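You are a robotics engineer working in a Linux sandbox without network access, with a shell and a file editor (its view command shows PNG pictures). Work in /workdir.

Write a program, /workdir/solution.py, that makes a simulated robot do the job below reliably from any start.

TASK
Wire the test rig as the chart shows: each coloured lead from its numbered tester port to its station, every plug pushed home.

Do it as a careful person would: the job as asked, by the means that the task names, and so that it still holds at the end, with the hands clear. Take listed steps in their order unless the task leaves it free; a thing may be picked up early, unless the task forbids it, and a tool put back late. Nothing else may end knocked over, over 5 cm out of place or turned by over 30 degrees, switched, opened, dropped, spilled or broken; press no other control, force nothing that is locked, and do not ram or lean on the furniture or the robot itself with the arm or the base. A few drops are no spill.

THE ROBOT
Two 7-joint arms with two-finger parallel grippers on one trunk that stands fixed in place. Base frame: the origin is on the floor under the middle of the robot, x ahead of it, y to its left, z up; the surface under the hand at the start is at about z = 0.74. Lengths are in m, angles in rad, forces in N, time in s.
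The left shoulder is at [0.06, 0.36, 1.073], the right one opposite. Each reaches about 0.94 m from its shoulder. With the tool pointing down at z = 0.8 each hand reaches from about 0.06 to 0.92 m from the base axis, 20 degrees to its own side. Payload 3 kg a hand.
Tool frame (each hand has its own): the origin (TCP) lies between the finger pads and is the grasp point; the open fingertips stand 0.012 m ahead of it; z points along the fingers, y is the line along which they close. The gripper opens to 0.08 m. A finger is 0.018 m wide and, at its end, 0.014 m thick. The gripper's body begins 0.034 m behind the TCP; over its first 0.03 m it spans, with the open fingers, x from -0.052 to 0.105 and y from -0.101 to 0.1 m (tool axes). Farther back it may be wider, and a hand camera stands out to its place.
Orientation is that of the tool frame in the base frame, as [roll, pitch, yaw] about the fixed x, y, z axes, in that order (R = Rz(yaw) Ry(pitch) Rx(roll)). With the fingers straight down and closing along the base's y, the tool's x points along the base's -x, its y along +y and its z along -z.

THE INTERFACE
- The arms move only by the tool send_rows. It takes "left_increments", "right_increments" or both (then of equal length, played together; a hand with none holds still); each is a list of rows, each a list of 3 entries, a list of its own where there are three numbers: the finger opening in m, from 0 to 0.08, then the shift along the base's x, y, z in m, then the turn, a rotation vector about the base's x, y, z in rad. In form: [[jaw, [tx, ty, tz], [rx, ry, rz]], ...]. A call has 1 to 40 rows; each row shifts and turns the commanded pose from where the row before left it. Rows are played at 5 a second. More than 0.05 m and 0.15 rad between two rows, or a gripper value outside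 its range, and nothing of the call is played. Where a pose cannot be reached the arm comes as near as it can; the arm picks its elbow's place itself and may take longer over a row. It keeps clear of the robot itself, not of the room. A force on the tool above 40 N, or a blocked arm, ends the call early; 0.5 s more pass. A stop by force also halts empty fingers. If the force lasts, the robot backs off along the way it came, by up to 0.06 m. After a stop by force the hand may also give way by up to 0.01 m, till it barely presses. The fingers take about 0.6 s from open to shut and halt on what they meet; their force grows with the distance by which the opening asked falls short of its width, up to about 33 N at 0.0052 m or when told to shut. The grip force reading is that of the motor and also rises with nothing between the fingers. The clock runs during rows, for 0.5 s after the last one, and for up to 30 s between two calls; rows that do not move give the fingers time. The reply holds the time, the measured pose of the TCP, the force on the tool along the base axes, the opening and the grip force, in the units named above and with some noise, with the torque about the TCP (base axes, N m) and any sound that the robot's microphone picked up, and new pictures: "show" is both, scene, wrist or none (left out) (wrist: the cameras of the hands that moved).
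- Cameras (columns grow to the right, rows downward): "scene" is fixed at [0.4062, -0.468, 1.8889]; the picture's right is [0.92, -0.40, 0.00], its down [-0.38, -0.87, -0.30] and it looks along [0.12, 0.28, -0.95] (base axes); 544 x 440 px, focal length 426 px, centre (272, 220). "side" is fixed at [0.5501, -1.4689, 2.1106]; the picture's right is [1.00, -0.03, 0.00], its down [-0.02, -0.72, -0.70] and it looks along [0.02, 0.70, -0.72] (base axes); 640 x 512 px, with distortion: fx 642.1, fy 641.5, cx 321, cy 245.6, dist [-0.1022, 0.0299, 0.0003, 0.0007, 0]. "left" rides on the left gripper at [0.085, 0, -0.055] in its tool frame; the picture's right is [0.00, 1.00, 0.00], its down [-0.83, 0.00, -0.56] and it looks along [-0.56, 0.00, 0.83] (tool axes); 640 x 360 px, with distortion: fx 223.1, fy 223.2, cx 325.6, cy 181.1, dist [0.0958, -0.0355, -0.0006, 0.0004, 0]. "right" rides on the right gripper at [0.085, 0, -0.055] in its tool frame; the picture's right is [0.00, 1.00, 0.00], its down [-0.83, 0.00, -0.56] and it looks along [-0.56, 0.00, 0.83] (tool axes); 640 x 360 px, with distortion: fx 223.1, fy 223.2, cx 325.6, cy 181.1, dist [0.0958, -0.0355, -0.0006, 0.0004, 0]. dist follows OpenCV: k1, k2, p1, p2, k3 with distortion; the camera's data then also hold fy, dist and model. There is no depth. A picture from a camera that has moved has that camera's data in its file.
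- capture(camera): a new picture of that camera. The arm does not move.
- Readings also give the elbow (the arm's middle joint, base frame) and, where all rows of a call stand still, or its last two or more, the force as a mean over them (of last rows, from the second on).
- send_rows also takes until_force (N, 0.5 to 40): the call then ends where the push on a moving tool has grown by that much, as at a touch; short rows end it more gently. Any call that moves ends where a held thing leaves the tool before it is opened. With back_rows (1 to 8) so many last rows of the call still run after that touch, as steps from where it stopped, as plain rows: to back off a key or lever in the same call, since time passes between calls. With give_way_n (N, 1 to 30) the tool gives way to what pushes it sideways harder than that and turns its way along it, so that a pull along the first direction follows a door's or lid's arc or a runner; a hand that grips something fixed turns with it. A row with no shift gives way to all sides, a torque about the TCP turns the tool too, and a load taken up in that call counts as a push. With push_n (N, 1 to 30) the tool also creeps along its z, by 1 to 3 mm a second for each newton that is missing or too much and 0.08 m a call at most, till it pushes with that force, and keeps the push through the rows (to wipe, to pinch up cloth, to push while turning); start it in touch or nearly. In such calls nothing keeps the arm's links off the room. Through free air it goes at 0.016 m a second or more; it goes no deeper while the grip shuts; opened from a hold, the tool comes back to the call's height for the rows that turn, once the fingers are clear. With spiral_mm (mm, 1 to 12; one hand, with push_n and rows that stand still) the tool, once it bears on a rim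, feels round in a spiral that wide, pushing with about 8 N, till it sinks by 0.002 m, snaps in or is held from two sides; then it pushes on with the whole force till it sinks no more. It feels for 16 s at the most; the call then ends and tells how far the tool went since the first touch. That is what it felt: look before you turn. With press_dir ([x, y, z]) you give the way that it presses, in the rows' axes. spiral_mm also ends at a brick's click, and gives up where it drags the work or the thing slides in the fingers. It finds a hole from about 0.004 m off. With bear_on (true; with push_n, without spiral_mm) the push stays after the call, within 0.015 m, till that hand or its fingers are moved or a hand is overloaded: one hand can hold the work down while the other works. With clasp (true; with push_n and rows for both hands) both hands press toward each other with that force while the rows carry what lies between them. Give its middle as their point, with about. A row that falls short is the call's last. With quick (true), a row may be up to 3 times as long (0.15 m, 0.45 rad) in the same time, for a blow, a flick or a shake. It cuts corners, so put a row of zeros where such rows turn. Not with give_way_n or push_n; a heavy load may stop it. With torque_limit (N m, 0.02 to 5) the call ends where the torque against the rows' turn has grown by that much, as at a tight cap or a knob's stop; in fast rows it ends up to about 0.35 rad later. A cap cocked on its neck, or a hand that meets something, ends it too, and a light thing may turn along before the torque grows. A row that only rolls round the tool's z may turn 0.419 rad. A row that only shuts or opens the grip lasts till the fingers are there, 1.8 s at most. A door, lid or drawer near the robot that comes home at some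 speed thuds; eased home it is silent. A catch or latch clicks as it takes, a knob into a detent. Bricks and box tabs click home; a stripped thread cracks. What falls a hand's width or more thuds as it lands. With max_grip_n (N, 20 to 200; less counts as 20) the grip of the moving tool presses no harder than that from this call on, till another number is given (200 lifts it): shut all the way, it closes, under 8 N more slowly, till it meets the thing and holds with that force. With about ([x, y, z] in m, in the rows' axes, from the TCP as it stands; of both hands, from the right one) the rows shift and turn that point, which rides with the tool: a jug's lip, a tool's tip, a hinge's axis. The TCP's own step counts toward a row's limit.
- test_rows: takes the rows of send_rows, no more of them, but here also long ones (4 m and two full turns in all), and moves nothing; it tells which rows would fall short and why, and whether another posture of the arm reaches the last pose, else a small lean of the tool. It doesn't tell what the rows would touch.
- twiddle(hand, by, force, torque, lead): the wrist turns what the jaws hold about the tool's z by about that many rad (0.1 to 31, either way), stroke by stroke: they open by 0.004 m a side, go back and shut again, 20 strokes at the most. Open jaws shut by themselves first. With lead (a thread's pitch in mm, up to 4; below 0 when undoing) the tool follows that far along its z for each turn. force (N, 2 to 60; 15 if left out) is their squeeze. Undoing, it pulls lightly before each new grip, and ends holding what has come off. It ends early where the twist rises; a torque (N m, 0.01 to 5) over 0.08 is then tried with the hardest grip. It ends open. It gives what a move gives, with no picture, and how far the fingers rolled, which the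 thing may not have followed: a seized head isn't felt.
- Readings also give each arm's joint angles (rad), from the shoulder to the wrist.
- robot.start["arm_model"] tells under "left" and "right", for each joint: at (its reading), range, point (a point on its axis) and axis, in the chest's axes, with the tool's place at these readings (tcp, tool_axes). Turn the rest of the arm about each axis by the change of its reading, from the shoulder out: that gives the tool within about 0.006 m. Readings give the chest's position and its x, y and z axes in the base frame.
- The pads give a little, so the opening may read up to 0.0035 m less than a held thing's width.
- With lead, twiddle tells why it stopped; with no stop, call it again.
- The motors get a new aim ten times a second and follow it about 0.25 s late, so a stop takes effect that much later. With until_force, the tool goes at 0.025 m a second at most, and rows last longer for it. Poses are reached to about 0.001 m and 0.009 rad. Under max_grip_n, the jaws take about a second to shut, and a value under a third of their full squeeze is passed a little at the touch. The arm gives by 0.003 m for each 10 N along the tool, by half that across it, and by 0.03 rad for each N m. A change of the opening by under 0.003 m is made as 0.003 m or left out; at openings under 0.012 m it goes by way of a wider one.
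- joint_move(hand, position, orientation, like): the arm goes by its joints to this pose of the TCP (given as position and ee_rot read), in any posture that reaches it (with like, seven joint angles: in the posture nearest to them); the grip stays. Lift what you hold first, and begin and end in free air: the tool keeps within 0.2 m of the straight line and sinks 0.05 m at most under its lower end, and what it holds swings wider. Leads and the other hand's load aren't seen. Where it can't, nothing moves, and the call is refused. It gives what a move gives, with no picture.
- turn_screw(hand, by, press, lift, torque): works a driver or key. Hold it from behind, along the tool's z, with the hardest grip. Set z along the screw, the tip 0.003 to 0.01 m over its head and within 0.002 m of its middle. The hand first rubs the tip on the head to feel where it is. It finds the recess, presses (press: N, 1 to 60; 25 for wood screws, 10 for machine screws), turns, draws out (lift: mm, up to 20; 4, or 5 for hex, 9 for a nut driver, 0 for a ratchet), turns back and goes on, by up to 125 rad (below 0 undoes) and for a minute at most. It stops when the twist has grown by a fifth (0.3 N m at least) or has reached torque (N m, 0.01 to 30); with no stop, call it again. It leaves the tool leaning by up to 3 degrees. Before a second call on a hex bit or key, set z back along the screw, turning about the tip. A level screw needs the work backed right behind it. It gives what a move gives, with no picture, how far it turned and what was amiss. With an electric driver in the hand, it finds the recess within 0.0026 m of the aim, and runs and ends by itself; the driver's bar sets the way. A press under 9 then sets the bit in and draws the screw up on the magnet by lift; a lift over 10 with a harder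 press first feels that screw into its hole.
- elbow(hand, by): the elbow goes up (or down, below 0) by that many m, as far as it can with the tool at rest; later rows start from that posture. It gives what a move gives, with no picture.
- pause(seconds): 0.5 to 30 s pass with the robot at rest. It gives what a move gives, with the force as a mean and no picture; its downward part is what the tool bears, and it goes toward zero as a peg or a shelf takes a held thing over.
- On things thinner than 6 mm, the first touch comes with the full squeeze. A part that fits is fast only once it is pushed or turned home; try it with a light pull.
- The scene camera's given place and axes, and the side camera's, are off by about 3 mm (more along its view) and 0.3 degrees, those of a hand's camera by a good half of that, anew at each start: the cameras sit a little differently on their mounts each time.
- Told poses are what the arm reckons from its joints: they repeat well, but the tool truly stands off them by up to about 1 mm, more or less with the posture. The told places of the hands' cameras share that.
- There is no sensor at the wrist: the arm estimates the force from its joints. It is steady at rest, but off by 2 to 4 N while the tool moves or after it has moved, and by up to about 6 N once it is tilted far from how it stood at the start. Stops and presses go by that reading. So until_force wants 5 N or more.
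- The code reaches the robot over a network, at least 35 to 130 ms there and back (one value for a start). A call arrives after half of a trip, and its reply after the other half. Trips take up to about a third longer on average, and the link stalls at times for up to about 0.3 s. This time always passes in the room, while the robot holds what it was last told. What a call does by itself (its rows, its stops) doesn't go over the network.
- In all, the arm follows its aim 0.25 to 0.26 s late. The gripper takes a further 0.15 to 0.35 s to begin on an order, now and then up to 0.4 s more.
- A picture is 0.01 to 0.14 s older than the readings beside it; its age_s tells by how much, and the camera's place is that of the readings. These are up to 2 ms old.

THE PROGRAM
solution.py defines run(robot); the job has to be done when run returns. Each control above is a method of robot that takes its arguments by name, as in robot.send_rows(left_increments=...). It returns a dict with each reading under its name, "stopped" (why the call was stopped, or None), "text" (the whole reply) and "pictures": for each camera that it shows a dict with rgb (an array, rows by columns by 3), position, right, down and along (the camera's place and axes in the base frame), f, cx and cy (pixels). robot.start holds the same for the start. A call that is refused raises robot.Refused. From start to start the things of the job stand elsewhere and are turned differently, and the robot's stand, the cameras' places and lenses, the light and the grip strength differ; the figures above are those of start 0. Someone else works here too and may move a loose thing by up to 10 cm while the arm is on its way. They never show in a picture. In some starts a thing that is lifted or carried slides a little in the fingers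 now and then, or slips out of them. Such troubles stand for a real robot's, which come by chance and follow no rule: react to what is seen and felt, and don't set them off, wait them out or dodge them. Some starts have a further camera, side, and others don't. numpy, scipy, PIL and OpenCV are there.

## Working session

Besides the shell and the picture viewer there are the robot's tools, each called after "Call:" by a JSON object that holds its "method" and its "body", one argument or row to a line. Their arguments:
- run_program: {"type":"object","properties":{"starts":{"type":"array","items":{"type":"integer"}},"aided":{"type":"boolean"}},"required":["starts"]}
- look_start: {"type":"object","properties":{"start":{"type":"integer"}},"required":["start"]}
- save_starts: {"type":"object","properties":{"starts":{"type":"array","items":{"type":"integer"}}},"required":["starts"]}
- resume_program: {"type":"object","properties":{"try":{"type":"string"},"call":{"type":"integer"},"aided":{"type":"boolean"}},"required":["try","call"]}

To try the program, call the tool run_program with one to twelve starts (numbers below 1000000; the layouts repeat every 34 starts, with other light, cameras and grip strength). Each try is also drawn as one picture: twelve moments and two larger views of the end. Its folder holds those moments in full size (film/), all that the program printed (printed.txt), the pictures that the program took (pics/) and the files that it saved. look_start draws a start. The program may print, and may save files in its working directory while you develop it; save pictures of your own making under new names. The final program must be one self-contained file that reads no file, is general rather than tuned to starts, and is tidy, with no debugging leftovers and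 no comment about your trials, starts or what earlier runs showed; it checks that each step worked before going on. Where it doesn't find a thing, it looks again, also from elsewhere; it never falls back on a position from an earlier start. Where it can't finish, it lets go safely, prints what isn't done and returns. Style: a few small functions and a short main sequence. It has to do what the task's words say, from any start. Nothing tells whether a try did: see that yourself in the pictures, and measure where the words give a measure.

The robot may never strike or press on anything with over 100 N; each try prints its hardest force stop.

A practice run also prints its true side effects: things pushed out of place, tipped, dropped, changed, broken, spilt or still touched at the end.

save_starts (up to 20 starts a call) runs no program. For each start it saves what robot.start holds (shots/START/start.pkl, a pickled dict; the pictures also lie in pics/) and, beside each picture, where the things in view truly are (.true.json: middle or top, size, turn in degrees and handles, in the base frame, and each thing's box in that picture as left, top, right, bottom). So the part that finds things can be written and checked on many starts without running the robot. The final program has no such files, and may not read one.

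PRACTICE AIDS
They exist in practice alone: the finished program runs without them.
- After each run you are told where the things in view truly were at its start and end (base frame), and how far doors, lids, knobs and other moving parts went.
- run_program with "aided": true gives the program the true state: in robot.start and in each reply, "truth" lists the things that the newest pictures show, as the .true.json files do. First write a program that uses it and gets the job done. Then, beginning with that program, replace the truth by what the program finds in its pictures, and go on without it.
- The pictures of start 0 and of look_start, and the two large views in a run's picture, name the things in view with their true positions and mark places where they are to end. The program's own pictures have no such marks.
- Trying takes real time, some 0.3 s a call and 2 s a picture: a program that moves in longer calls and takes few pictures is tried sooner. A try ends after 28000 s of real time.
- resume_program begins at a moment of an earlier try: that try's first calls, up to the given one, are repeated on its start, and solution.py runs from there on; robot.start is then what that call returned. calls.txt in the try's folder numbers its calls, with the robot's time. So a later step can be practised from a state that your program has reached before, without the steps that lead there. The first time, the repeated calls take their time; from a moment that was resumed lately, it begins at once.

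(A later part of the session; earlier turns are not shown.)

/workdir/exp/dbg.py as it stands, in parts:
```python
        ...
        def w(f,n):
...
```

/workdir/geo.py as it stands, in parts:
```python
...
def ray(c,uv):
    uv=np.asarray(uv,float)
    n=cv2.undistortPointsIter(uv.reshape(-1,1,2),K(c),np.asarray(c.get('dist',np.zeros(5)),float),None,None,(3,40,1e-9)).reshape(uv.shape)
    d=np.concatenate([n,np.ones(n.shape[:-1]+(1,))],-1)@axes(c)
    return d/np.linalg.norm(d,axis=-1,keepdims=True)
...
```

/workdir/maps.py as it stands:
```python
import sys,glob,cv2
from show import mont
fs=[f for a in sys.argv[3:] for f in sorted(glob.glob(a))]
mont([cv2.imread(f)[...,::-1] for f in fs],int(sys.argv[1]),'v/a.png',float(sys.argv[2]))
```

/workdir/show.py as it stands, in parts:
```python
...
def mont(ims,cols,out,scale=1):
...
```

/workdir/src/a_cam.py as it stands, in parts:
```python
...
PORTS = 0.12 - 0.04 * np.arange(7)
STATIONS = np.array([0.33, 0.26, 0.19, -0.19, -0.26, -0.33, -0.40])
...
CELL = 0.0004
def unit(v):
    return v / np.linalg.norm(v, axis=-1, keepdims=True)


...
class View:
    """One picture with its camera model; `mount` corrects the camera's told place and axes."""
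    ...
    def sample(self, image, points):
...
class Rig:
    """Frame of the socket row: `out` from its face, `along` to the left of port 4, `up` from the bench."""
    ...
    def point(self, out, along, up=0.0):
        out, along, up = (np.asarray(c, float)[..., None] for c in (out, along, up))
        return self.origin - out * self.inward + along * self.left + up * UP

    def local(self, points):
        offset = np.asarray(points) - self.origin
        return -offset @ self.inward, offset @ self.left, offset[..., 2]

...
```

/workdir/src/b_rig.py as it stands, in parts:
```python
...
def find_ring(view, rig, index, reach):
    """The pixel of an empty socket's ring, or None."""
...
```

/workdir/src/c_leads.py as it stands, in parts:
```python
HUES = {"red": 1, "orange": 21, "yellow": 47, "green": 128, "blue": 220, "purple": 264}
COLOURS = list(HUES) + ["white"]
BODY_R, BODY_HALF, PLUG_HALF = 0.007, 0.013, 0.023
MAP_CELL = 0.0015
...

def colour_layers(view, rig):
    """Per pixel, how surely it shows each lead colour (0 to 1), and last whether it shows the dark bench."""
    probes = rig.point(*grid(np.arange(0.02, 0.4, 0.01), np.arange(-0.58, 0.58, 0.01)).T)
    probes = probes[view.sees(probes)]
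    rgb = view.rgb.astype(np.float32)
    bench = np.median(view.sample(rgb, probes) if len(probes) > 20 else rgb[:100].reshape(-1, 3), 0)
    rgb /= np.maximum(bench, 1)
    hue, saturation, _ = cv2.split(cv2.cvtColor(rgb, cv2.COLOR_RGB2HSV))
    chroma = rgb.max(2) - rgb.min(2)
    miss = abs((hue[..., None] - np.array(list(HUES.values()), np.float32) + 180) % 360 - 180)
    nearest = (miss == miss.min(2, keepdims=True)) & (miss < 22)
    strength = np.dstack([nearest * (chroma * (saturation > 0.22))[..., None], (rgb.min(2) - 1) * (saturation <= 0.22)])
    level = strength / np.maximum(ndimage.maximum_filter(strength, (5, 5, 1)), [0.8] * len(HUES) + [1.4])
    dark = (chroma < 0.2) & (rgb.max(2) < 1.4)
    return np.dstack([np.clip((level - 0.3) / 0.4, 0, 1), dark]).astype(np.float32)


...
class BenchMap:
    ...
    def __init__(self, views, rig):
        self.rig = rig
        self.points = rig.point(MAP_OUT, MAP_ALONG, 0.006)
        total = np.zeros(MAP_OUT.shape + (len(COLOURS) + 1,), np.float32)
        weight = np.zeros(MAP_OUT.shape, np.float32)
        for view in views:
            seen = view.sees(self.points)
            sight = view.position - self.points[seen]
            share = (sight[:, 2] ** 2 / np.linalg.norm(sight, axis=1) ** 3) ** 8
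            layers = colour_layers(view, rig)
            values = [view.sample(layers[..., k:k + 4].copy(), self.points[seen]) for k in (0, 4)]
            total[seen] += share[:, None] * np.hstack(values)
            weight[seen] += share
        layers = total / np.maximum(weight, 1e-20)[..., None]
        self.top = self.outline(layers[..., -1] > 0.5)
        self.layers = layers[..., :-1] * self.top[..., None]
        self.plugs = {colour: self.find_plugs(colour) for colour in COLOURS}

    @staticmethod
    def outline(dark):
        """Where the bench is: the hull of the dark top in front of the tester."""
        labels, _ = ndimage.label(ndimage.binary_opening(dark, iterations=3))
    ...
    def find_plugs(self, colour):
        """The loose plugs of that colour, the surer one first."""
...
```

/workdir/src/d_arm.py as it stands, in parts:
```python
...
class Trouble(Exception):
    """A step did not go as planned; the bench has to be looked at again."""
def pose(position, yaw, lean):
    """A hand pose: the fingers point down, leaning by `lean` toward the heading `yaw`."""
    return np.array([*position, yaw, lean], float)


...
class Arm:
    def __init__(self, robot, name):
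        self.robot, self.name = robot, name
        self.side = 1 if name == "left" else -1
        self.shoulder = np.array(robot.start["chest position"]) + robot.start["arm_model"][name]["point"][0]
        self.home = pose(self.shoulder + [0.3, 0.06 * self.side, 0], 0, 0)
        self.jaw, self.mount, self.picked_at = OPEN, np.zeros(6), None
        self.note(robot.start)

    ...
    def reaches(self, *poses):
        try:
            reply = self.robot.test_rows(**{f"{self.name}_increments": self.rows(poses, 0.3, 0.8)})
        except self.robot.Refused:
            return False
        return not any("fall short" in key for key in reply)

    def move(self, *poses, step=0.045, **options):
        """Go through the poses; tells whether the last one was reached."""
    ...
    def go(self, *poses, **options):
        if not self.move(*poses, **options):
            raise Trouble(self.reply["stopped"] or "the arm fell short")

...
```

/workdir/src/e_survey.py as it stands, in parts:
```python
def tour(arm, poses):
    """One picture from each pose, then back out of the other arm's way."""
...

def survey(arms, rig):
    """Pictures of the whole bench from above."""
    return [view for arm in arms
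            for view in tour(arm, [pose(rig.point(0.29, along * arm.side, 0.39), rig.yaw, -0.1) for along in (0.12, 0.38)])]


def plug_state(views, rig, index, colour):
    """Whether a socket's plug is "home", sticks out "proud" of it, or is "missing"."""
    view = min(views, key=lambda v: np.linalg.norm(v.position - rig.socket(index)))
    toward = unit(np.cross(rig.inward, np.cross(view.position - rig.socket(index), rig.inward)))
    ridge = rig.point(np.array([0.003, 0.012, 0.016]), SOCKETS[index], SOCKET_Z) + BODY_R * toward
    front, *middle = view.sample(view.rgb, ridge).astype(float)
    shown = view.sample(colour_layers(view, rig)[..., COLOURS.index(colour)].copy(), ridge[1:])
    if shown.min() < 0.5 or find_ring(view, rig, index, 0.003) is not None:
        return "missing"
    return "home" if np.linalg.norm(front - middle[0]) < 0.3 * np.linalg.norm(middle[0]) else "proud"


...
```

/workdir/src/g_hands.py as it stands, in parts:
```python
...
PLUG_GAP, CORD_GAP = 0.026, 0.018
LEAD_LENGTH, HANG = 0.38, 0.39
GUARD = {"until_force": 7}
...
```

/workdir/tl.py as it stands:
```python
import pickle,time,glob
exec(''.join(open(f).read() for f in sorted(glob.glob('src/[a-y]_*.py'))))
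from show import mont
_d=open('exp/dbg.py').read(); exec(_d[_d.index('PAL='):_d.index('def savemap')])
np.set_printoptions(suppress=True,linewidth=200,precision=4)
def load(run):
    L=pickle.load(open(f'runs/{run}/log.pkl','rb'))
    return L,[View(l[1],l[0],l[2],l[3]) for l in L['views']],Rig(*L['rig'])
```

View /workdir/v/a.png

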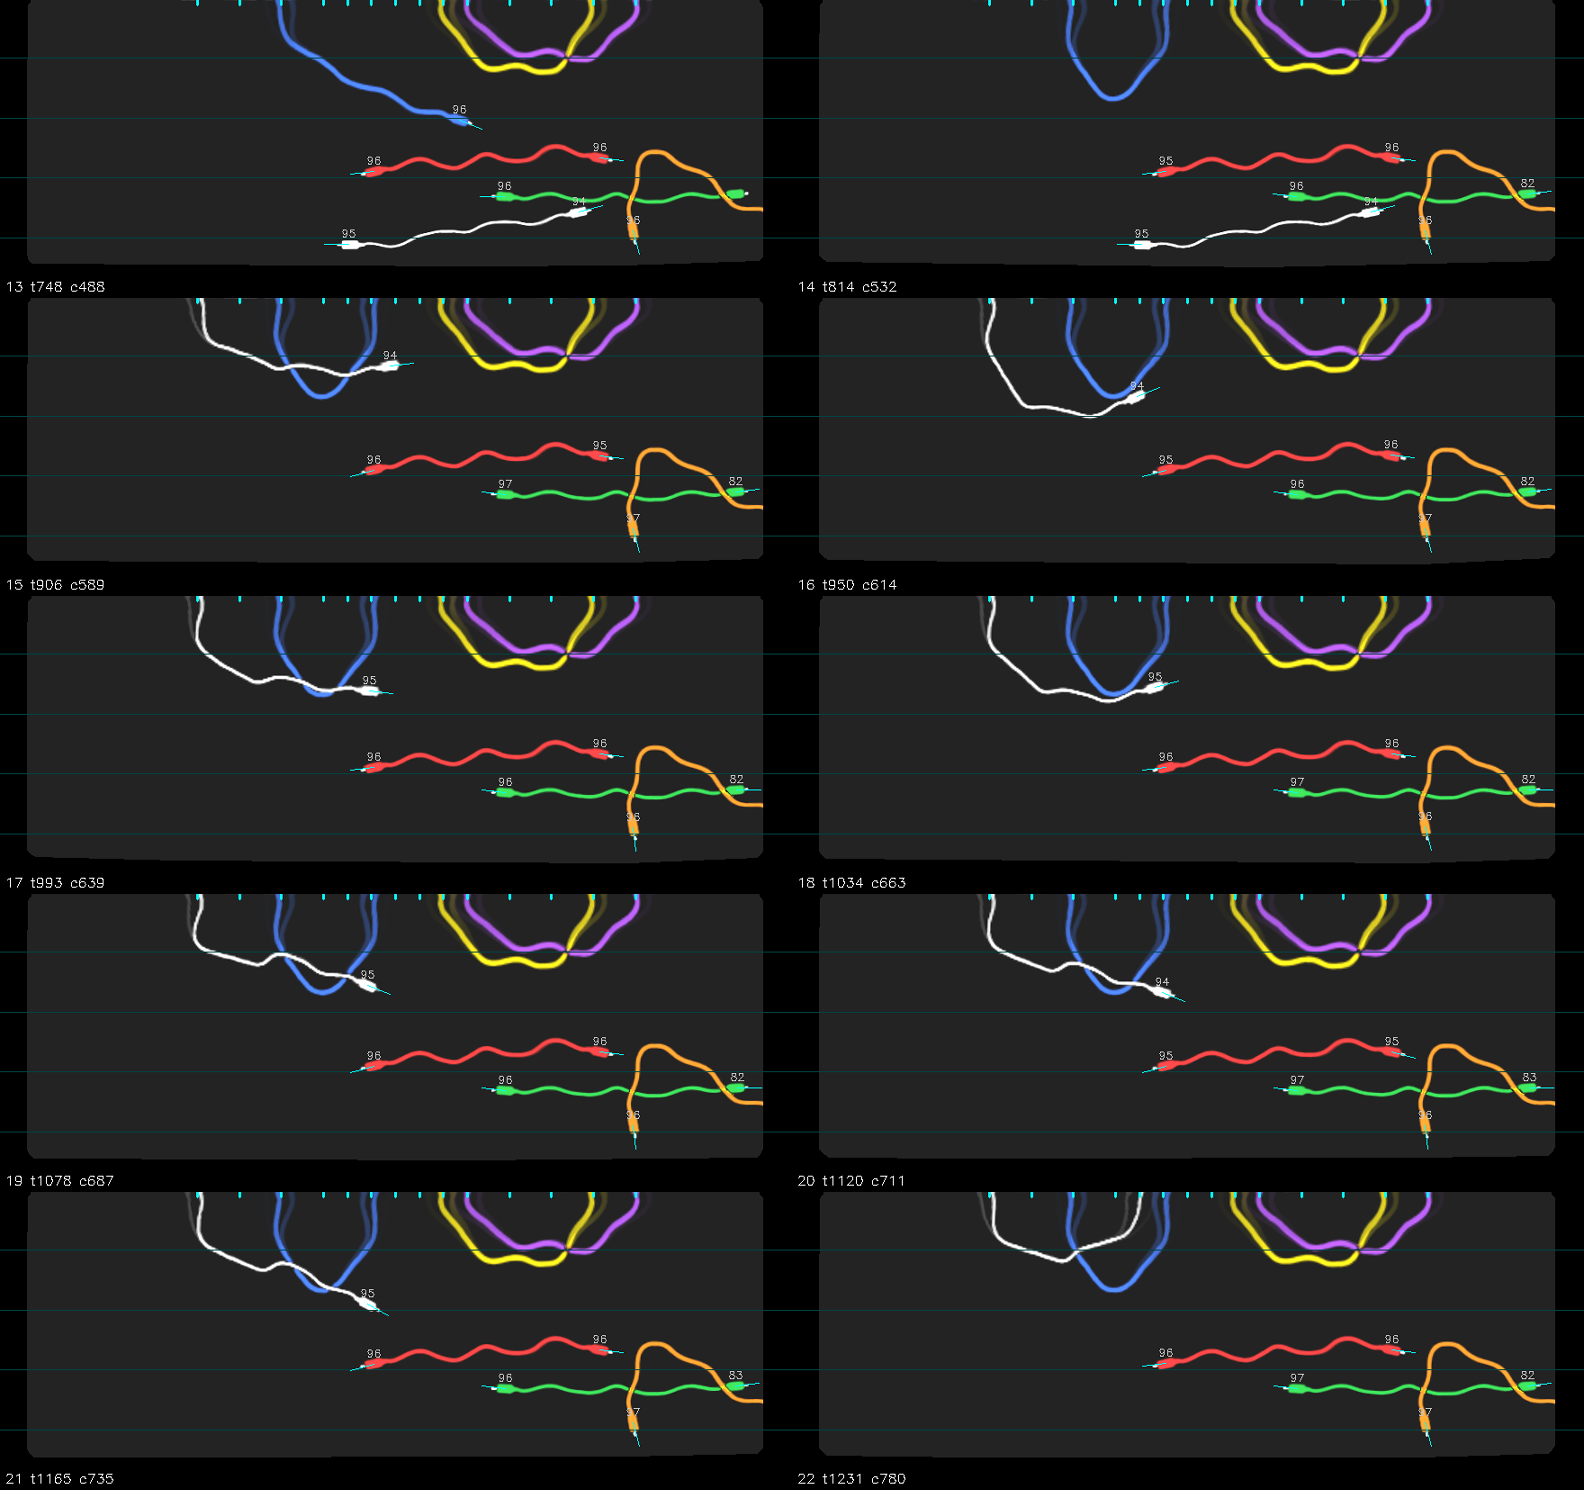

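```bash
cd /workdir; sed -n '/^PINCH left blue \[0.137/,/^MAP/p' runs/013_start0/out.txt | cut -c1-150 | head -12; grep -A8 "^PICK right purple" runs/013_start0/out.txt | grep -E "PICK|fit|hold"; grep -h -E "^ fit" runs/013_start[013]/out.txt | awk '{print $NF}' | sort | uniq -c | tr '\n' ' '; cat show.py; python - <<'E'
import pickle,cv2,numpy as np
from show import mont
ims=[]
for s in (0,3,7):
    L=pickle.load(open(f'runs/007_start{s}/log.pkl','rb'))
    for k in (12,13):
        ims.append(np.asarray(L[k][1]['rgb'])[::-1,::-1]); print(L[k][0],L[k][1]['position'])
mont(ims,2,'v/a.png',1.2)
E
```

```text
PINCH left blue [0.137 0.471 0.015] 1.57 0.026
   move left t 167.8 [0.586 0.351 0.843 1.57  0.1  ] err [-0.2  0.7  0.6  7.5  5. ] F [-1.3  0.5  0.2] w 0.026 q [-0.2  0.3  0.2  2.3 -0.4  0.5  1.9] 
   move left t 169.8 [0.585 0.331 0.798 1.57  0.   ] err [ 0.5 -0.4  0.9 -4.4  3. ] F [-0.3 -1.5 -1.6] w 0.026 q [-0.3  0.5  0.3  2.3 -0.3  0.4  1.9] 
   move left t 170.8 [0.585 0.331 0.771 1.57  0.   ] err [-0.3 -1.  -1.   3.6  2. ] F [ 0.7 -0.5  0.4] w 0.026 q [-0.2  0.5  0.2  2.3 -0.3  0.4  1.9] 
   move left t 173.2 [0.585 0.331 0.753 1.57  0.   ] err [-0.3  0.3 -0.2  3.6 -5. ] F [1.2 2.  1. ] w 0.026 q [-0.2  0.6  0.2  2.2 -0.3  0.3  1.8] 
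 w 0.0132
   move left t 178.4 [0.585 0.211 1.123 1.57  0.1  ] err [0.1 0.3 0.5 4.5 3. ] F [ 0.9  0.  -2.3] w 0.0132 q [ 0.  -0.   0.3  2.  -0.1  1.2  1.9] 
   move left t 184.7 [ 0.343  0.38   1.118 -1.572  0.   ] err [-0.4  0.4  0.1  2.1 -6. ] F [-0.1  0.2 -0.1] w 0.0132 q [ 0.4 -1.  -0.3  2.7 -0.3  1.4 
   !! 190.9  thud
   move left t 190.9 [ 0.343  0.04   0.764 -1.572  0.   ] err [-0.6  1.2 -0.4 -5.  -2. ] F [0.3 0.6 1.4] w 0.0132 q [ 0.9  0.4 -0.   2.6  0.   0.2 -0.
   move left t 194.2 [ 0.342  0.091  0.98  -1.568  0.1  ] err [ 0.2  0.4  0.1 -0.2  7. ] F [ 1.4 -0.1 -1.1] w 0.026 q [ 0.8 -0.4 -0.1  2.7  0.1  0.7 -
   move left t 197.8 [0.36  0.42  1.073 0.    0.   ] err [ 0.5  0.3  0.6  1.6 -5. ] F [-0.1 -0.9 -0.7] w 0.0796 q [-0.  -0.8 -0.2  2.8 -0.1  1.2 -0.1]
PICK right purple [ 0.372 -0.157  0.007] -1.7
 fit 0.95 [0.6 1.4 0. ] 0.06 z 0.745
 fit 0.94 [-0.   0.5  0.7] -0.01 z 0.7458
 hold [-4.7 -0.  14.1] w 0.0128 grip 32.9
PICK right purple [ 0.33  -0.284  0.007] -3.01
 fit 0.94 [0.  2.3 0. ] -0.06 z 0.745
 fit 0.95 [0.5 0.  0.8] 0.01 z 0.7458
 hold [-3.2 -0.  15.5] w 0.0128 grip 33.0
     15 0.745       1 0.7451      14 0.7453       2 0.7457       4 0.7458       1 0.7459       2 0.746       3 0.7461       8 0.7462       2 0.7463      18 0.7464       5 0.7465       5 0.7466       1 0.7467       3 0.7468       2 0.7469       1 0.747       1 0.7471 import sys,pickle,numpy as np,cv2
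def mont(ims,cols,out,scale=1):
    ims=[cv2.resize(i,None,fx=scale,fy=scale,interpolation=cv2.INTER_CUBIC) for i in ims]
    h=max(i.shape[0] for i in ims); w=max(i.shape[1] for i in ims)
    rows=(len(ims)+cols-1)//cols
    M=np.zeros((rows*h,cols*w,3),np.uint8)
    for k,i in enumerate(ims):
        if i.ndim==2: i=np.dstack([i]*3)
        M[k//cols*h:k//cols*h+i.shape[0],k%cols*w:k%cols*w+i.shape[1]]=i
    cv2.imwrite(out,M[...,::-1])
left [0.5493 0.0998 1.0778]
right [ 0.5488 -0.2186  1.077 ]
left [0.5486 0.0989 1.0769]
right [ 0.5483 -0.219   1.0754]
left [0.5487 0.1004 1.0787]
right [ 0.5492 -0.2194  1.0765]
```

View /workdir/v/a.png

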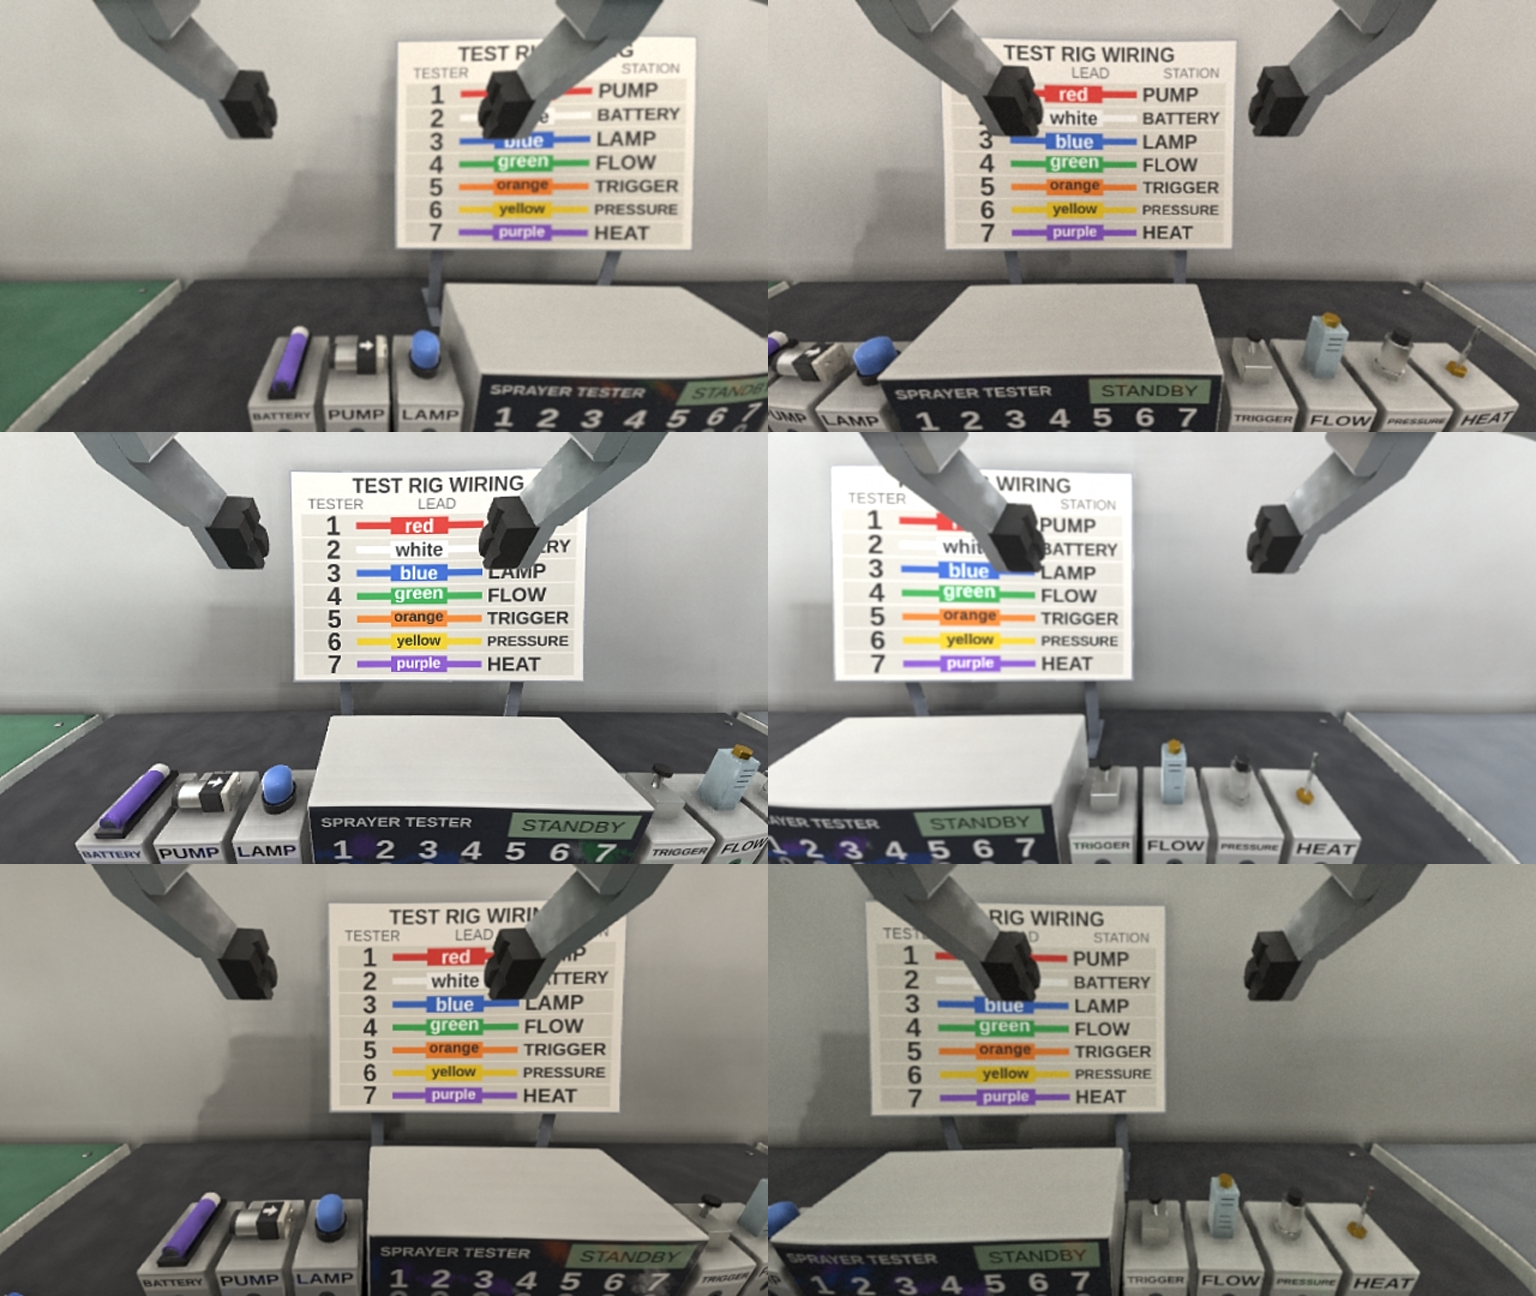

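View /workdir/start0/pics/000_side.png

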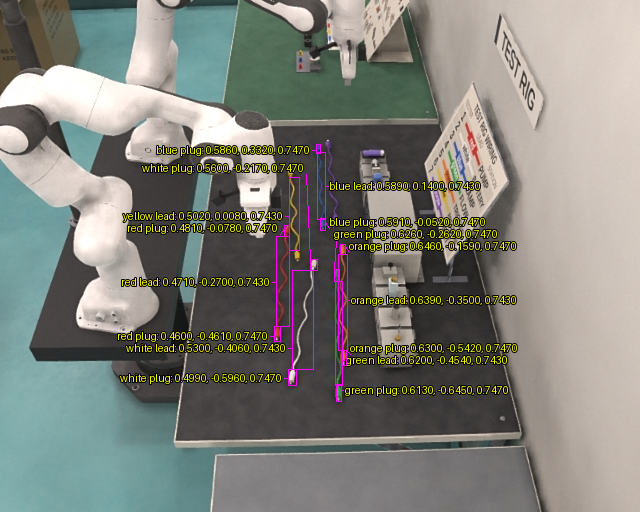

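```bash
cd /workdir; python - <<'E'
import json,glob
names=set()
for f in glob.glob('shots/*/pics/*.true.json')[:200]:
    d=json.load(open(f))
    d=d if isinstance(d,list) else d.get('things',d)
    for t in d: names.add(t['name'])
print(names)
E
cat > t6.py <<'E'
exec(open('tl.py').read())
R=pickle.load(open('rigs.pkl','rb')); print(type(R), R[0] if not isinstance(R,dict) else list(R.items())[0])
E
python t6.py | cut -c1-600; cat t_rig.py | head -40
```

```text
{'green plug', 'orange lead', 'yellow lead', 'green lead', 'white lead', 'white plug', 'blue lead', 'orange plug', 'red lead', 'red plug', 'blue plug'}
<class 'dict'> (0, ([np.float64(0.7226348565418891), np.float64(-0.14000569788954007), np.float64(0.7384976989803207), np.float64(0.001024129233272903)], {'left': array([ 0.0005, -0.0005, -0.0028, -0.0007, -0.0004,  0.0014]), 'right': array([-0.0001, -0.0009, -0.0008,  0.0005,  0.0006,  0.0043])}))
exec(open('tl.py').read())
from geo import ray
rigs={}; T=[]
for s in range(12):
    V,L=views(s)
    r=rough_rig([V[10],V[11],V[12],V[13]])
    vs=[V[i] for i in (10,11,12,13,6,7)]
    rings=[(v,i,p) for v in vs for i in range(14) if (p:=find_ring(v,r,i,.012)) is not None]
    tips=[]
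    for h in (0,1):
        t=find_fingertips(V[h:12:2]); tips+=t; row=[]
        for v,tip,pix in t:
            d=v.tool[1].T@ray(L[h][1],pix); o=v.tool[1].T@(v.position-v.tool[0]); q=o+d*(.009-o[0])/d[0]; row+=[q[1],q[2]]
        T.append(row)
    r2,m=fit_rig(r,rings,tips)
    res=np.array([v.project(r2.socket(i))-p for v,i,p in rings])
    print(s,np.round(r2.origin,4),round(np.degrees(r2.yaw),2),len(rings),len({i for _,i,_ in rings}),res.std(0).round(2),np.round(m['left']*1e3,1),np.round(m['right']*1e3,1))
    rigs[s]=(list(r2.origin)+[r2.yaw],m)
print([len(t) for t in T]); T=np.array([t for t in T if len(t)==4])*1e3; print(T.mean(0),T.std(0))
pickle.dump(rigs,open('rigs.pkl','wb'))
```

```bash
cd /workdir; cat > t6.py <<'E'
exec(open('tl.py').read())
from geo import ray
R=pickle.load(open('rigs.pkl','rb'))
def views(s):
    L=pickle.load(open(f'runs/007_start{s}/log.pkl','rb'))
    return [View(l[1],l[0],None,R[s][1][l[0]]) for l in L],L
if __name__=='__main__':
  for s in range(12):
    V,L=views(s); rig=Rig(*R[s][0]); out=[]
    for c in ('green','orange','yellow','purple'):
        pts=[]
        for k in (12,13):
            rgb=V[k].rgb.astype(np.float32); h,sat,_=cv2.split(cv2.cvtColor(rgb,cv2.COLOR_RGB2HSV))
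            m=(abs(h-HUES[c])<14)&(sat>.3)&(rgb.max(2)>110); m[:150]=0
            lab,n=ndimage.label(ndimage.binary_closing(m,iterations=1)); sz=np.bincount(lab.ravel()); sz[0]=0
            yy,xx=np.nonzero(lab==sz.argmax())
            e=[(xx.min()-.5,yy[xx<=xx.min()+2].mean()),(xx.max()+.5,yy[xx>=xx.max()-2].mean())]
            pts.append([(V[k].position,ray(L[k][1],p)) for p in e])
        for j in (0,1):
            A=sum(np.eye(3)-np.outer(unit(d),unit(d)) for o,d in (pts[0][j],pts[1][j])); b=sum((np.eye(3)-np.outer(unit(d),unit(d)))@o for o,d in (pts[0][j],pts[1][j]))
            out.append(np.array(rig.local(np.linalg.solve(A,b))))
    print(s,np.round(np.array(out)[[0,1,6,7]].ravel(),3))
E
python t6.py
```

```text
Traceback (most recent call last):
  File "/workdir/t6.py", line 9, in <module>
    V,L=views(s); rig=Rig(*R[s][0]); out=[]
        ~~~~~^^^
  File "/workdir/t6.py", line 6, in views
    return [View(l[1],l[0],None,R[s][1][l[0]]) for l in L],L
                                ~~~~~~~^^^^^^
KeyError: 'scene'
```

```bash
cd /workdir; sed -i 's/R\[s\]\[1\]\[l\[0\]\]/R[s][1].get(l[0],np.zeros(6))/' t6.py; python t6.py
```

```text
0 [-0.225 -0.067  0.261 -0.223  0.048  0.254 -0.195  0.009  0.173 -0.191  0.115  0.166]
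1 [-0.229 -0.066  0.261 -0.226  0.05   0.254 -0.321 -0.045  0.118 -0.192  0.119  0.165]
2 [-0.22  -0.066  0.261 -0.217  0.048  0.254 -0.191  0.009  0.174 -0.186  0.115  0.166]
3 [-0.225 -0.067  0.261 -0.335  0.124  0.236 -0.121 -0.036  0.202 -0.191  0.117  0.166]
4 [-0.227 -0.066  0.259 -0.221  0.049  0.253 -0.322 -0.015  0.115 -0.189  0.115  0.164]
5 [-0.227 -0.067  0.26  -0.227  0.048  0.255 -0.095  0.003  0.214 -0.108  0.059  0.201]
6 [-0.223 -0.066  0.261 -0.224  0.049  0.256 -0.121 -0.016  0.202 -0.105  0.059  0.204]
7 [-0.225 -0.068  0.26  -0.226  0.048  0.258 -0.196  0.008  0.172 -0.194  0.116  0.164]
8 [-0.224 -0.067  0.26  -0.228  0.049  0.253 -0.196  0.009  0.172 -0.192  0.117  0.165]
9 [-0.23  -0.066  0.259 -0.226  0.048  0.253 -0.37   0.001  0.097 -0.194  0.115  0.164]
10 [-0.226 -0.068  0.261 -0.33   0.11   0.238 -0.191 -0.067  0.166 -0.191  0.116  0.166]
11 [-0.227 -0.067  0.261 -0.225  0.051  0.253 -0.192 -0.067  0.166 -0.192  0.116  0.165]
```

```bash
cd /workdir; cat > t7.py <<'E'
exec(open('t6.py').read().split("if __name__")[0])
ims=[]
for s in (0,7,11):
    V,L=views(s); rig=Rig(*R[s][0])
    rows,cols=np.mgrid[-1.5:7:1/48,0.13:-0.2:-0.0323/48]
    ims.append(V[13].sample(V[13].rgb,rig.point(-0.258+0.011*rows,cols,0.348-0.0303*rows)))
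    ims[-1][24::48,::6]=(255,0,255)
    for a in (0,-0.07,-0.16): ims[-1][::6,int((0.13-a)/0.0323*48)]=(255,0,255)
mont(ims,3,'v/a.png',1)
ims=[]
for run in ('013_start0','013_start1','013_start3','013_start6'):
    L,V,rig=load(run)
    for v,(a,b) in ((V[2],(0.37,0.15)),(V[5],(-0.15,-0.44))):
        up,al=np.mgrid[0.09:0.04:-0.0004,a:b:-0.0004]
        im=v.sample(v.rgb,rig.point(0,al,up)); im[25::25,::6]=(255,0,255); ims.append(im)
mont(ims,2,'v/b.png',1)
import json
from geo import ray
j=json.load(open('start0/pics/000_side.json'))
for p in ((174,443),(240,120),(522,438),(440,123)):
    d=ray(j,p); o=np.array(j['position']); print(o+d*(0.74-o[2])/d[2])
E
python t7.py
```

```text
[ 0.2272 -0.7707  0.74  ]
[0.3013 0.5103 0.74  ]
[ 1.037  -0.7803  0.74  ]
[1.0371 0.4736 0.74  ]
```

View /workdir/v/a.png

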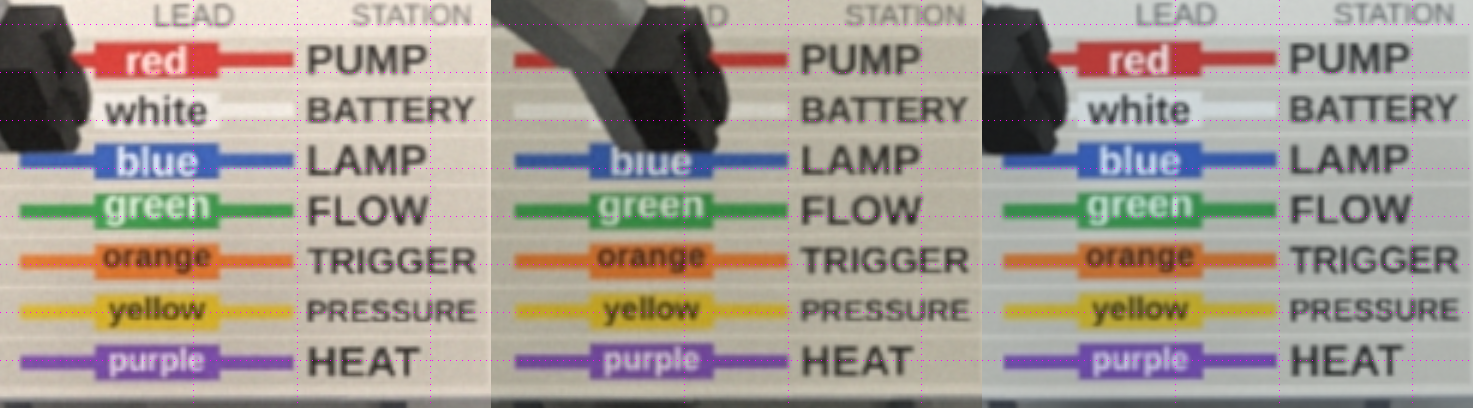

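View /workdir/v/b.png

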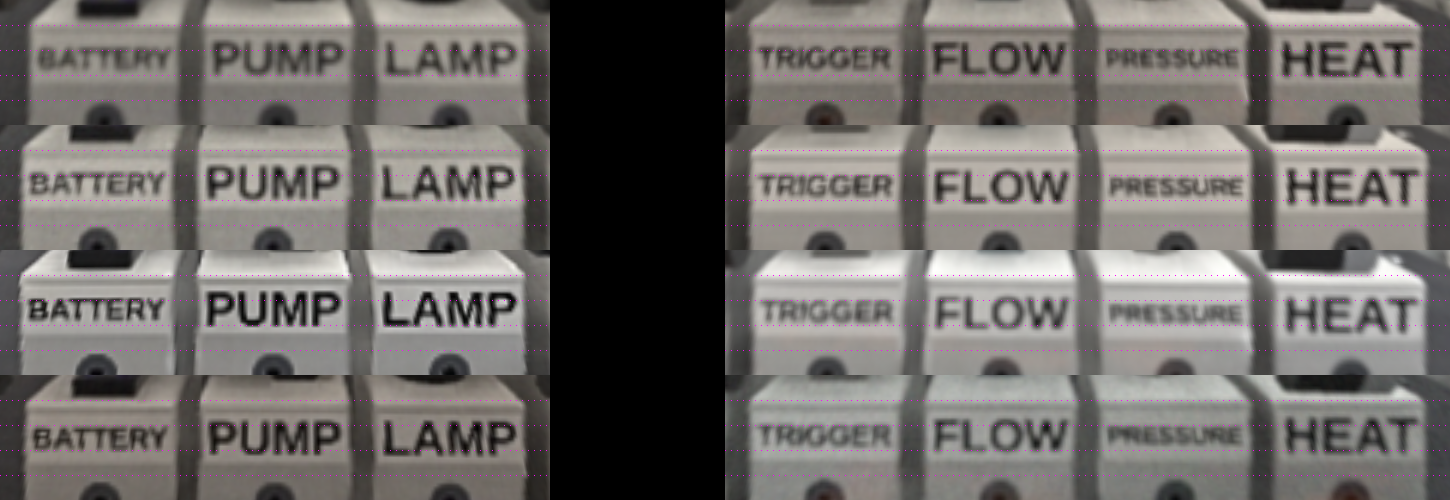

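```bash
cd /workdir; cp -r src src_v1; python - <<'E'
import re
def sub(f,a,b,n=1):
    s=open(f).read(); assert s.count(a)>=1,(f,a); open(f,'w').write(s.replace(a,b) if n==0 else s.replace(a,b,n))

# colours: split out the hue naming, mask stray colour
sub('src/c_leads.py','''        self.plugs = {colour: self.find_plugs(colour) for colour in COLOURS}
''','''        self.plugs = {colour: self.find_plugs(colour) for colour in COLOURS}
        for k, plugs in enumerate(self.plugs.values()):
            if len(plugs) == 2:
                self.layers[..., k] *= sum(np.linalg.norm(self.points - p.centre, axis=2) for p in plugs) < LEAD_LENGTH
''')
sub('src/c_leads.py','BODY_R, BODY_HALF, PLUG_HALF = 0.007, 0.013, 0.023','BODY_R, BODY_HALF, LEAD_LENGTH = 0.007, 0.013, 0.43')
sub('src/c_leads.py','''def colour_layers(view, rig):
    """Per pixel''','''def hue_misses(hue):
    """How many degrees a hue lies from that of each coloured lead."""
    return abs((hue[..., None] - np.array(list(HUES.values()), np.float32) + 180) % 360 - 180)


def colour_layers(view, rig):
    """Per pixel''')
sub('src/c_leads.py','''    miss = abs((hue[..., None] - np.array(list(HUES.values()), np.float32) + 180) % 360 - 180)
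''','''    miss = hue_misses(hue)
''')
sub('src/g_hands.py','LEAD_LENGTH, HANG = 0.38, 0.39','HANG = 0.39')
sub('src/d_arm.py','[0.3, 0.06 * self.side, 0]','[0.28, 0.17 * self.side, 0]')
sub('src/d_arm.py','''        except self.robot.Refused:
            self.go(goal, step=step)
''','''        except self.robot.Refused:
            self.move(goal, step=step)
''')

s=open('src/e_survey.py').read()
i=s.index('def survey(')
s=s[:i]+'''def chart_point(rig, row, along):
    return rig.point(-0.2608 + 0.01153 * row, along, 0.3556 - 0.03175 * row)


def chart_colours(view, rig):
    """The colour of each chart row's line, taken against the paper beside it."""
    rows, along = np.mgrid[:len(PORTS), -0.06:-0.025:0.002]
    line, paper = (np.median(view.sample(view.rgb, chart_point(rig, rows + shift, along)), 1) for shift in (0, 0.35))
    hue, saturation, _ = cv2.cvtColor((line / paper).astype(np.float32)[None], cv2.COLOR_RGB2HSV)[0].T
    return [COLOURS[np.argmin(miss)] if s > 0.25 else "white" for miss, s in zip(hue_misses(hue), saturation)]


def chart_word(view, rig, row):
    """The station's name in a chart row, cut to its ink and scaled to the width it has on a label."""
    rows, along = np.mgrid[-0.42:0.42:0.02, -0.0715:-0.196:-0.02 * 0.0338]
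    patch = view.sample(view.grey, chart_point(rig, row + rows, along))
    first, last = np.flatnonzero(patch.min(0) < (patch.min() + patch.max()) / 2)[[0, -1]]
    scale = 0.0535 / CELL / (last - first + 1)
    word = cv2.resize(patch[:, first:last + 1], None, fx=scale, fy=scale)
    margin = max(len(word) - 44, 0) // 2
    return word[margin:len(word) - margin]


def station_label(views, rig, along):
    up, across = np.mgrid[0.011:-0.011:-CELL, 0.029:-0.029:-CELL]
    points = rig.point(0, along + across, 0.066 + up)
    view = min(views, key=lambda v: np.linalg.norm(v.position - points.mean((0, 1))))
    return view.sample(view.grey, points)


def read_chart(arms, rig):
    """For each lead colour, its (station, port) among the sockets, as the chart and the station labels give them."""
    for arm, shift in ((arms[1], 0.0), (arms[0], 0.02), (arms[1], -0.03)):
        chart, = tour(arm, [pose(rig.point(0.03, -0.04 + shift, 0.44), rig.yaw, 0.6)])
        close = [view for a, along in zip(arms, (0.26, -0.295))
                 for view in tour(a, [pose(rig.point(0.11, along + shift, 0.15), rig.yaw, 0.4)])]
        labels = [station_label(close, rig, along) for along in STATIONS]
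        words = [chart_word(chart, rig, row) for row in range(len(PORTS))]
        likeness = np.array([[cv2.matchTemplate(label, word, cv2.TM_CCOEFF_NORMED).max() for label in labels] for word in words])
        ports, stations = optimize.linear_sum_assignment(-likeness)
        colours = chart_colours(chart, rig)
        if sorted(colours) == sorted(COLOURS) and likeness[ports, stations].min() > 0.6:
            return {colour: (len(PORTS) + station, port) for colour, port, station in zip(colours, ports, stations)}
    raise Trouble("the chart could not be read")


'''+s[i:]
s=s.replace('''    if shown.min() < 0.5 or find_ring(view, rig, index, 0.003) is not None:
        return "missing"
''','''    if shown.min() < 0.5:
        return "unclear"
''')
open('src/e_survey.py','w').write(s)
E
cat > t8.py <<'E'
exec(open('t6.py').read().split("if __name__")[0])
for s,run in ((0,'013_start0'),(11,'013_start1'),(7,'013_start3'),(11,'013_start6')):
    V,L=views(s); rig=Rig(*R[s][0]); words=[chart_word(V[13],rig,r) for r in range(7)]
    print(chart_colours(V[13],rig))
    L2,V2,rig2=load(run); labels=[station_label([V2[2],V2[5]],rig2,a) for a in STATIONS]
    lk=np.array([[cv2.matchTemplate(label, word, cv2.TM_CCOEFF_NORMED).max() for label in labels] for word in words]); print(lk.round(2))
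mont([w.astype(np.uint8) for w in words+labels],7,'v/a.png',1.5)
E
python t8.py
```

```text
['red', 'white', 'blue', 'green', 'orange', 'yellow', 'purple']
[[0.42 0.94 0.56 0.46 0.53 0.45 0.41]
 [0.87 0.35 0.32 0.5  0.27 0.58 0.28]
 [0.33 0.5  0.9  0.32 0.23 0.25 0.28]
 [0.35 0.49 0.22 0.29 0.94 0.26 0.36]
 [0.51 0.33 0.21 0.86 0.28 0.64 0.35]
 [0.59 0.35 0.29 0.63 0.35 0.89 0.31]
 [0.29 0.22 0.25 0.29 0.4  0.21 0.92]]
['red', 'white', 'blue', 'green', 'orange', 'yellow', 'purple']
[[0.37 0.95 0.57 0.44 0.49 0.38 0.31]
 [0.94 0.32 0.33 0.55 0.33 0.53 0.32]
 [0.39 0.58 0.94 0.4  0.25 0.3  0.23]
 [0.37 0.51 0.28 0.38 0.96 0.34 0.36]
 [0.54 0.28 0.22 0.9  0.31 0.61 0.39]
 [0.55 0.33 0.28 0.66 0.41 0.91 0.28]
 [0.27 0.22 0.24 0.23 0.35 0.2  0.93]]
['red', 'white', 'blue', 'green', 'orange', 'yellow', 'purple']
[[0.41 0.95 0.57 0.47 0.52 0.42 0.36]
 [0.96 0.39 0.28 0.54 0.28 0.57 0.33]
 [0.32 0.58 0.93 0.36 0.27 0.3  0.28]
 [0.32 0.47 0.2  0.35 0.96 0.31 0.34]
 [0.53 0.28 0.24 0.85 0.28 0.65 0.31]
 [0.5  0.32 0.28 0.66 0.4  0.88 0.26]
 [0.33 0.29 0.24 0.25 0.36 0.22 0.91]]
['red', 'white', 'blue', 'green', 'orange', 'yellow', 'purple']
[[0.3  0.94 0.55 0.39 0.52 0.36 0.34]
 [0.95 0.3  0.32 0.51 0.3  0.53 0.31]
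 [0.38 0.56 0.94 0.35 0.25 0.31 0.26]
 [0.37 0.51 0.26 0.36 0.96 0.35 0.34]
 [0.52 0.29 0.23 0.86 0.28 0.63 0.36]
 [0.54 0.3  0.24 0.69 0.38 0.89 0.27]
 [0.26 0.18 0.2  0.25 0.32 0.17 0.91]]
```

```bash
cd /workdir; python maps.py 2 0.8 'runs/013_start0/map0[0-7].png' 'runs/013_start1/map0[3-6].png'
```

```text
(no output)
```

View /workdir/v/a.png

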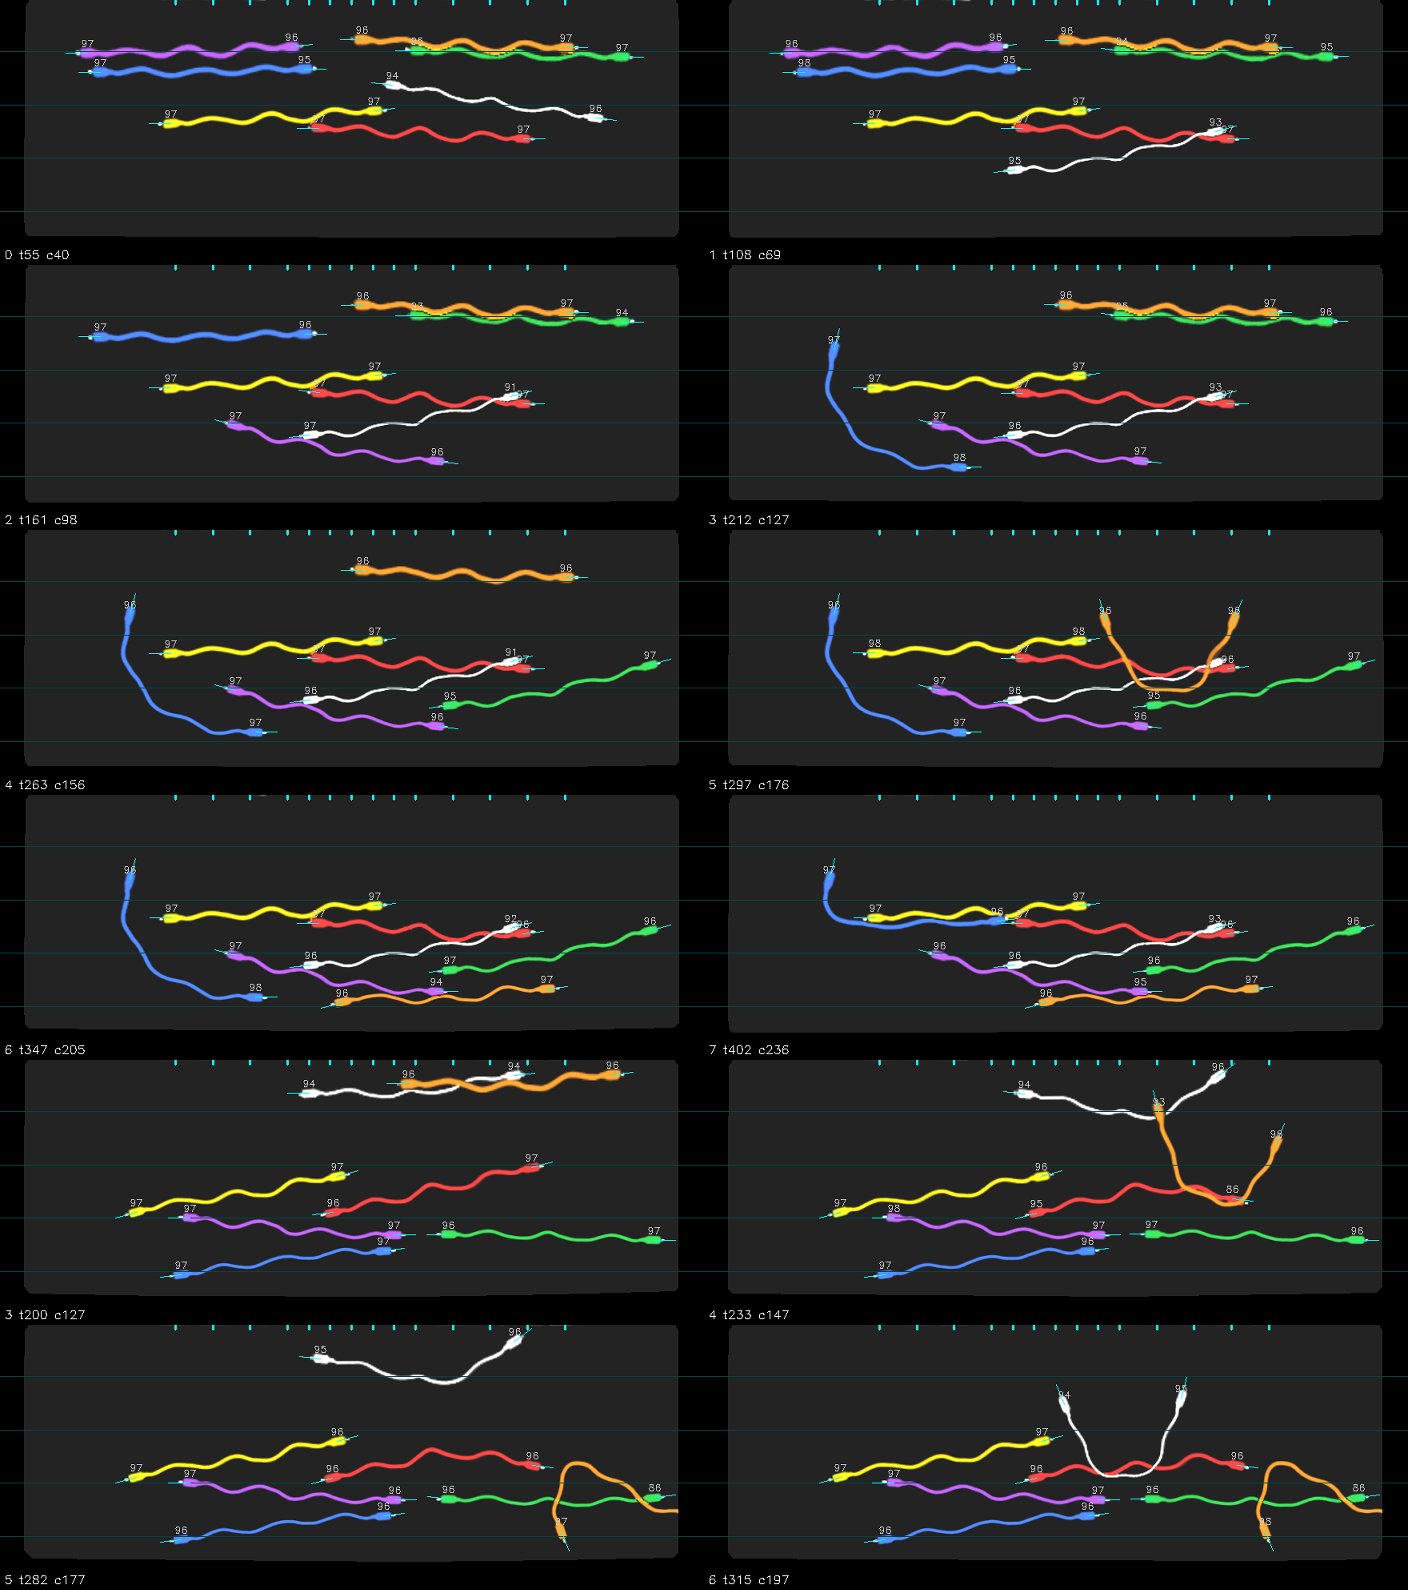

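```bash
cd /workdir; head -3 runs/013_start0/calls.txt | cut -c1-200; sed -n 105,116p runs/013_start0/calls.txt | cut -c1-160; ls exp; ls runs/013_start0/film | head -20
```

```text
1 0.1 s test_rows
2 3.3 s send_rows
3 3.4 s test_rows
105 174.8 s send_rows
106 178.4 s send_rows
107 178.6 s test_rows
108 178.7 s test_rows
109 184.7 s send_rows
110 186.3 s send_rows
111 190.9 s send_rows
112 192.4 s send_rows
113 194.2 s send_rows
114 194.3 s test_rows
115 197.8 s send_rows
116 200.5 s send_rows
dbg.py
e2.py
rake.py
00_0s.png
01_48s.png
02_98s.png
03_161s.png
04_253s.png
05_399s.png
06_654s.png
07_812s.png
08_1004s.png
09_1236s.png
10_1524s.png
11_1882s.png
```

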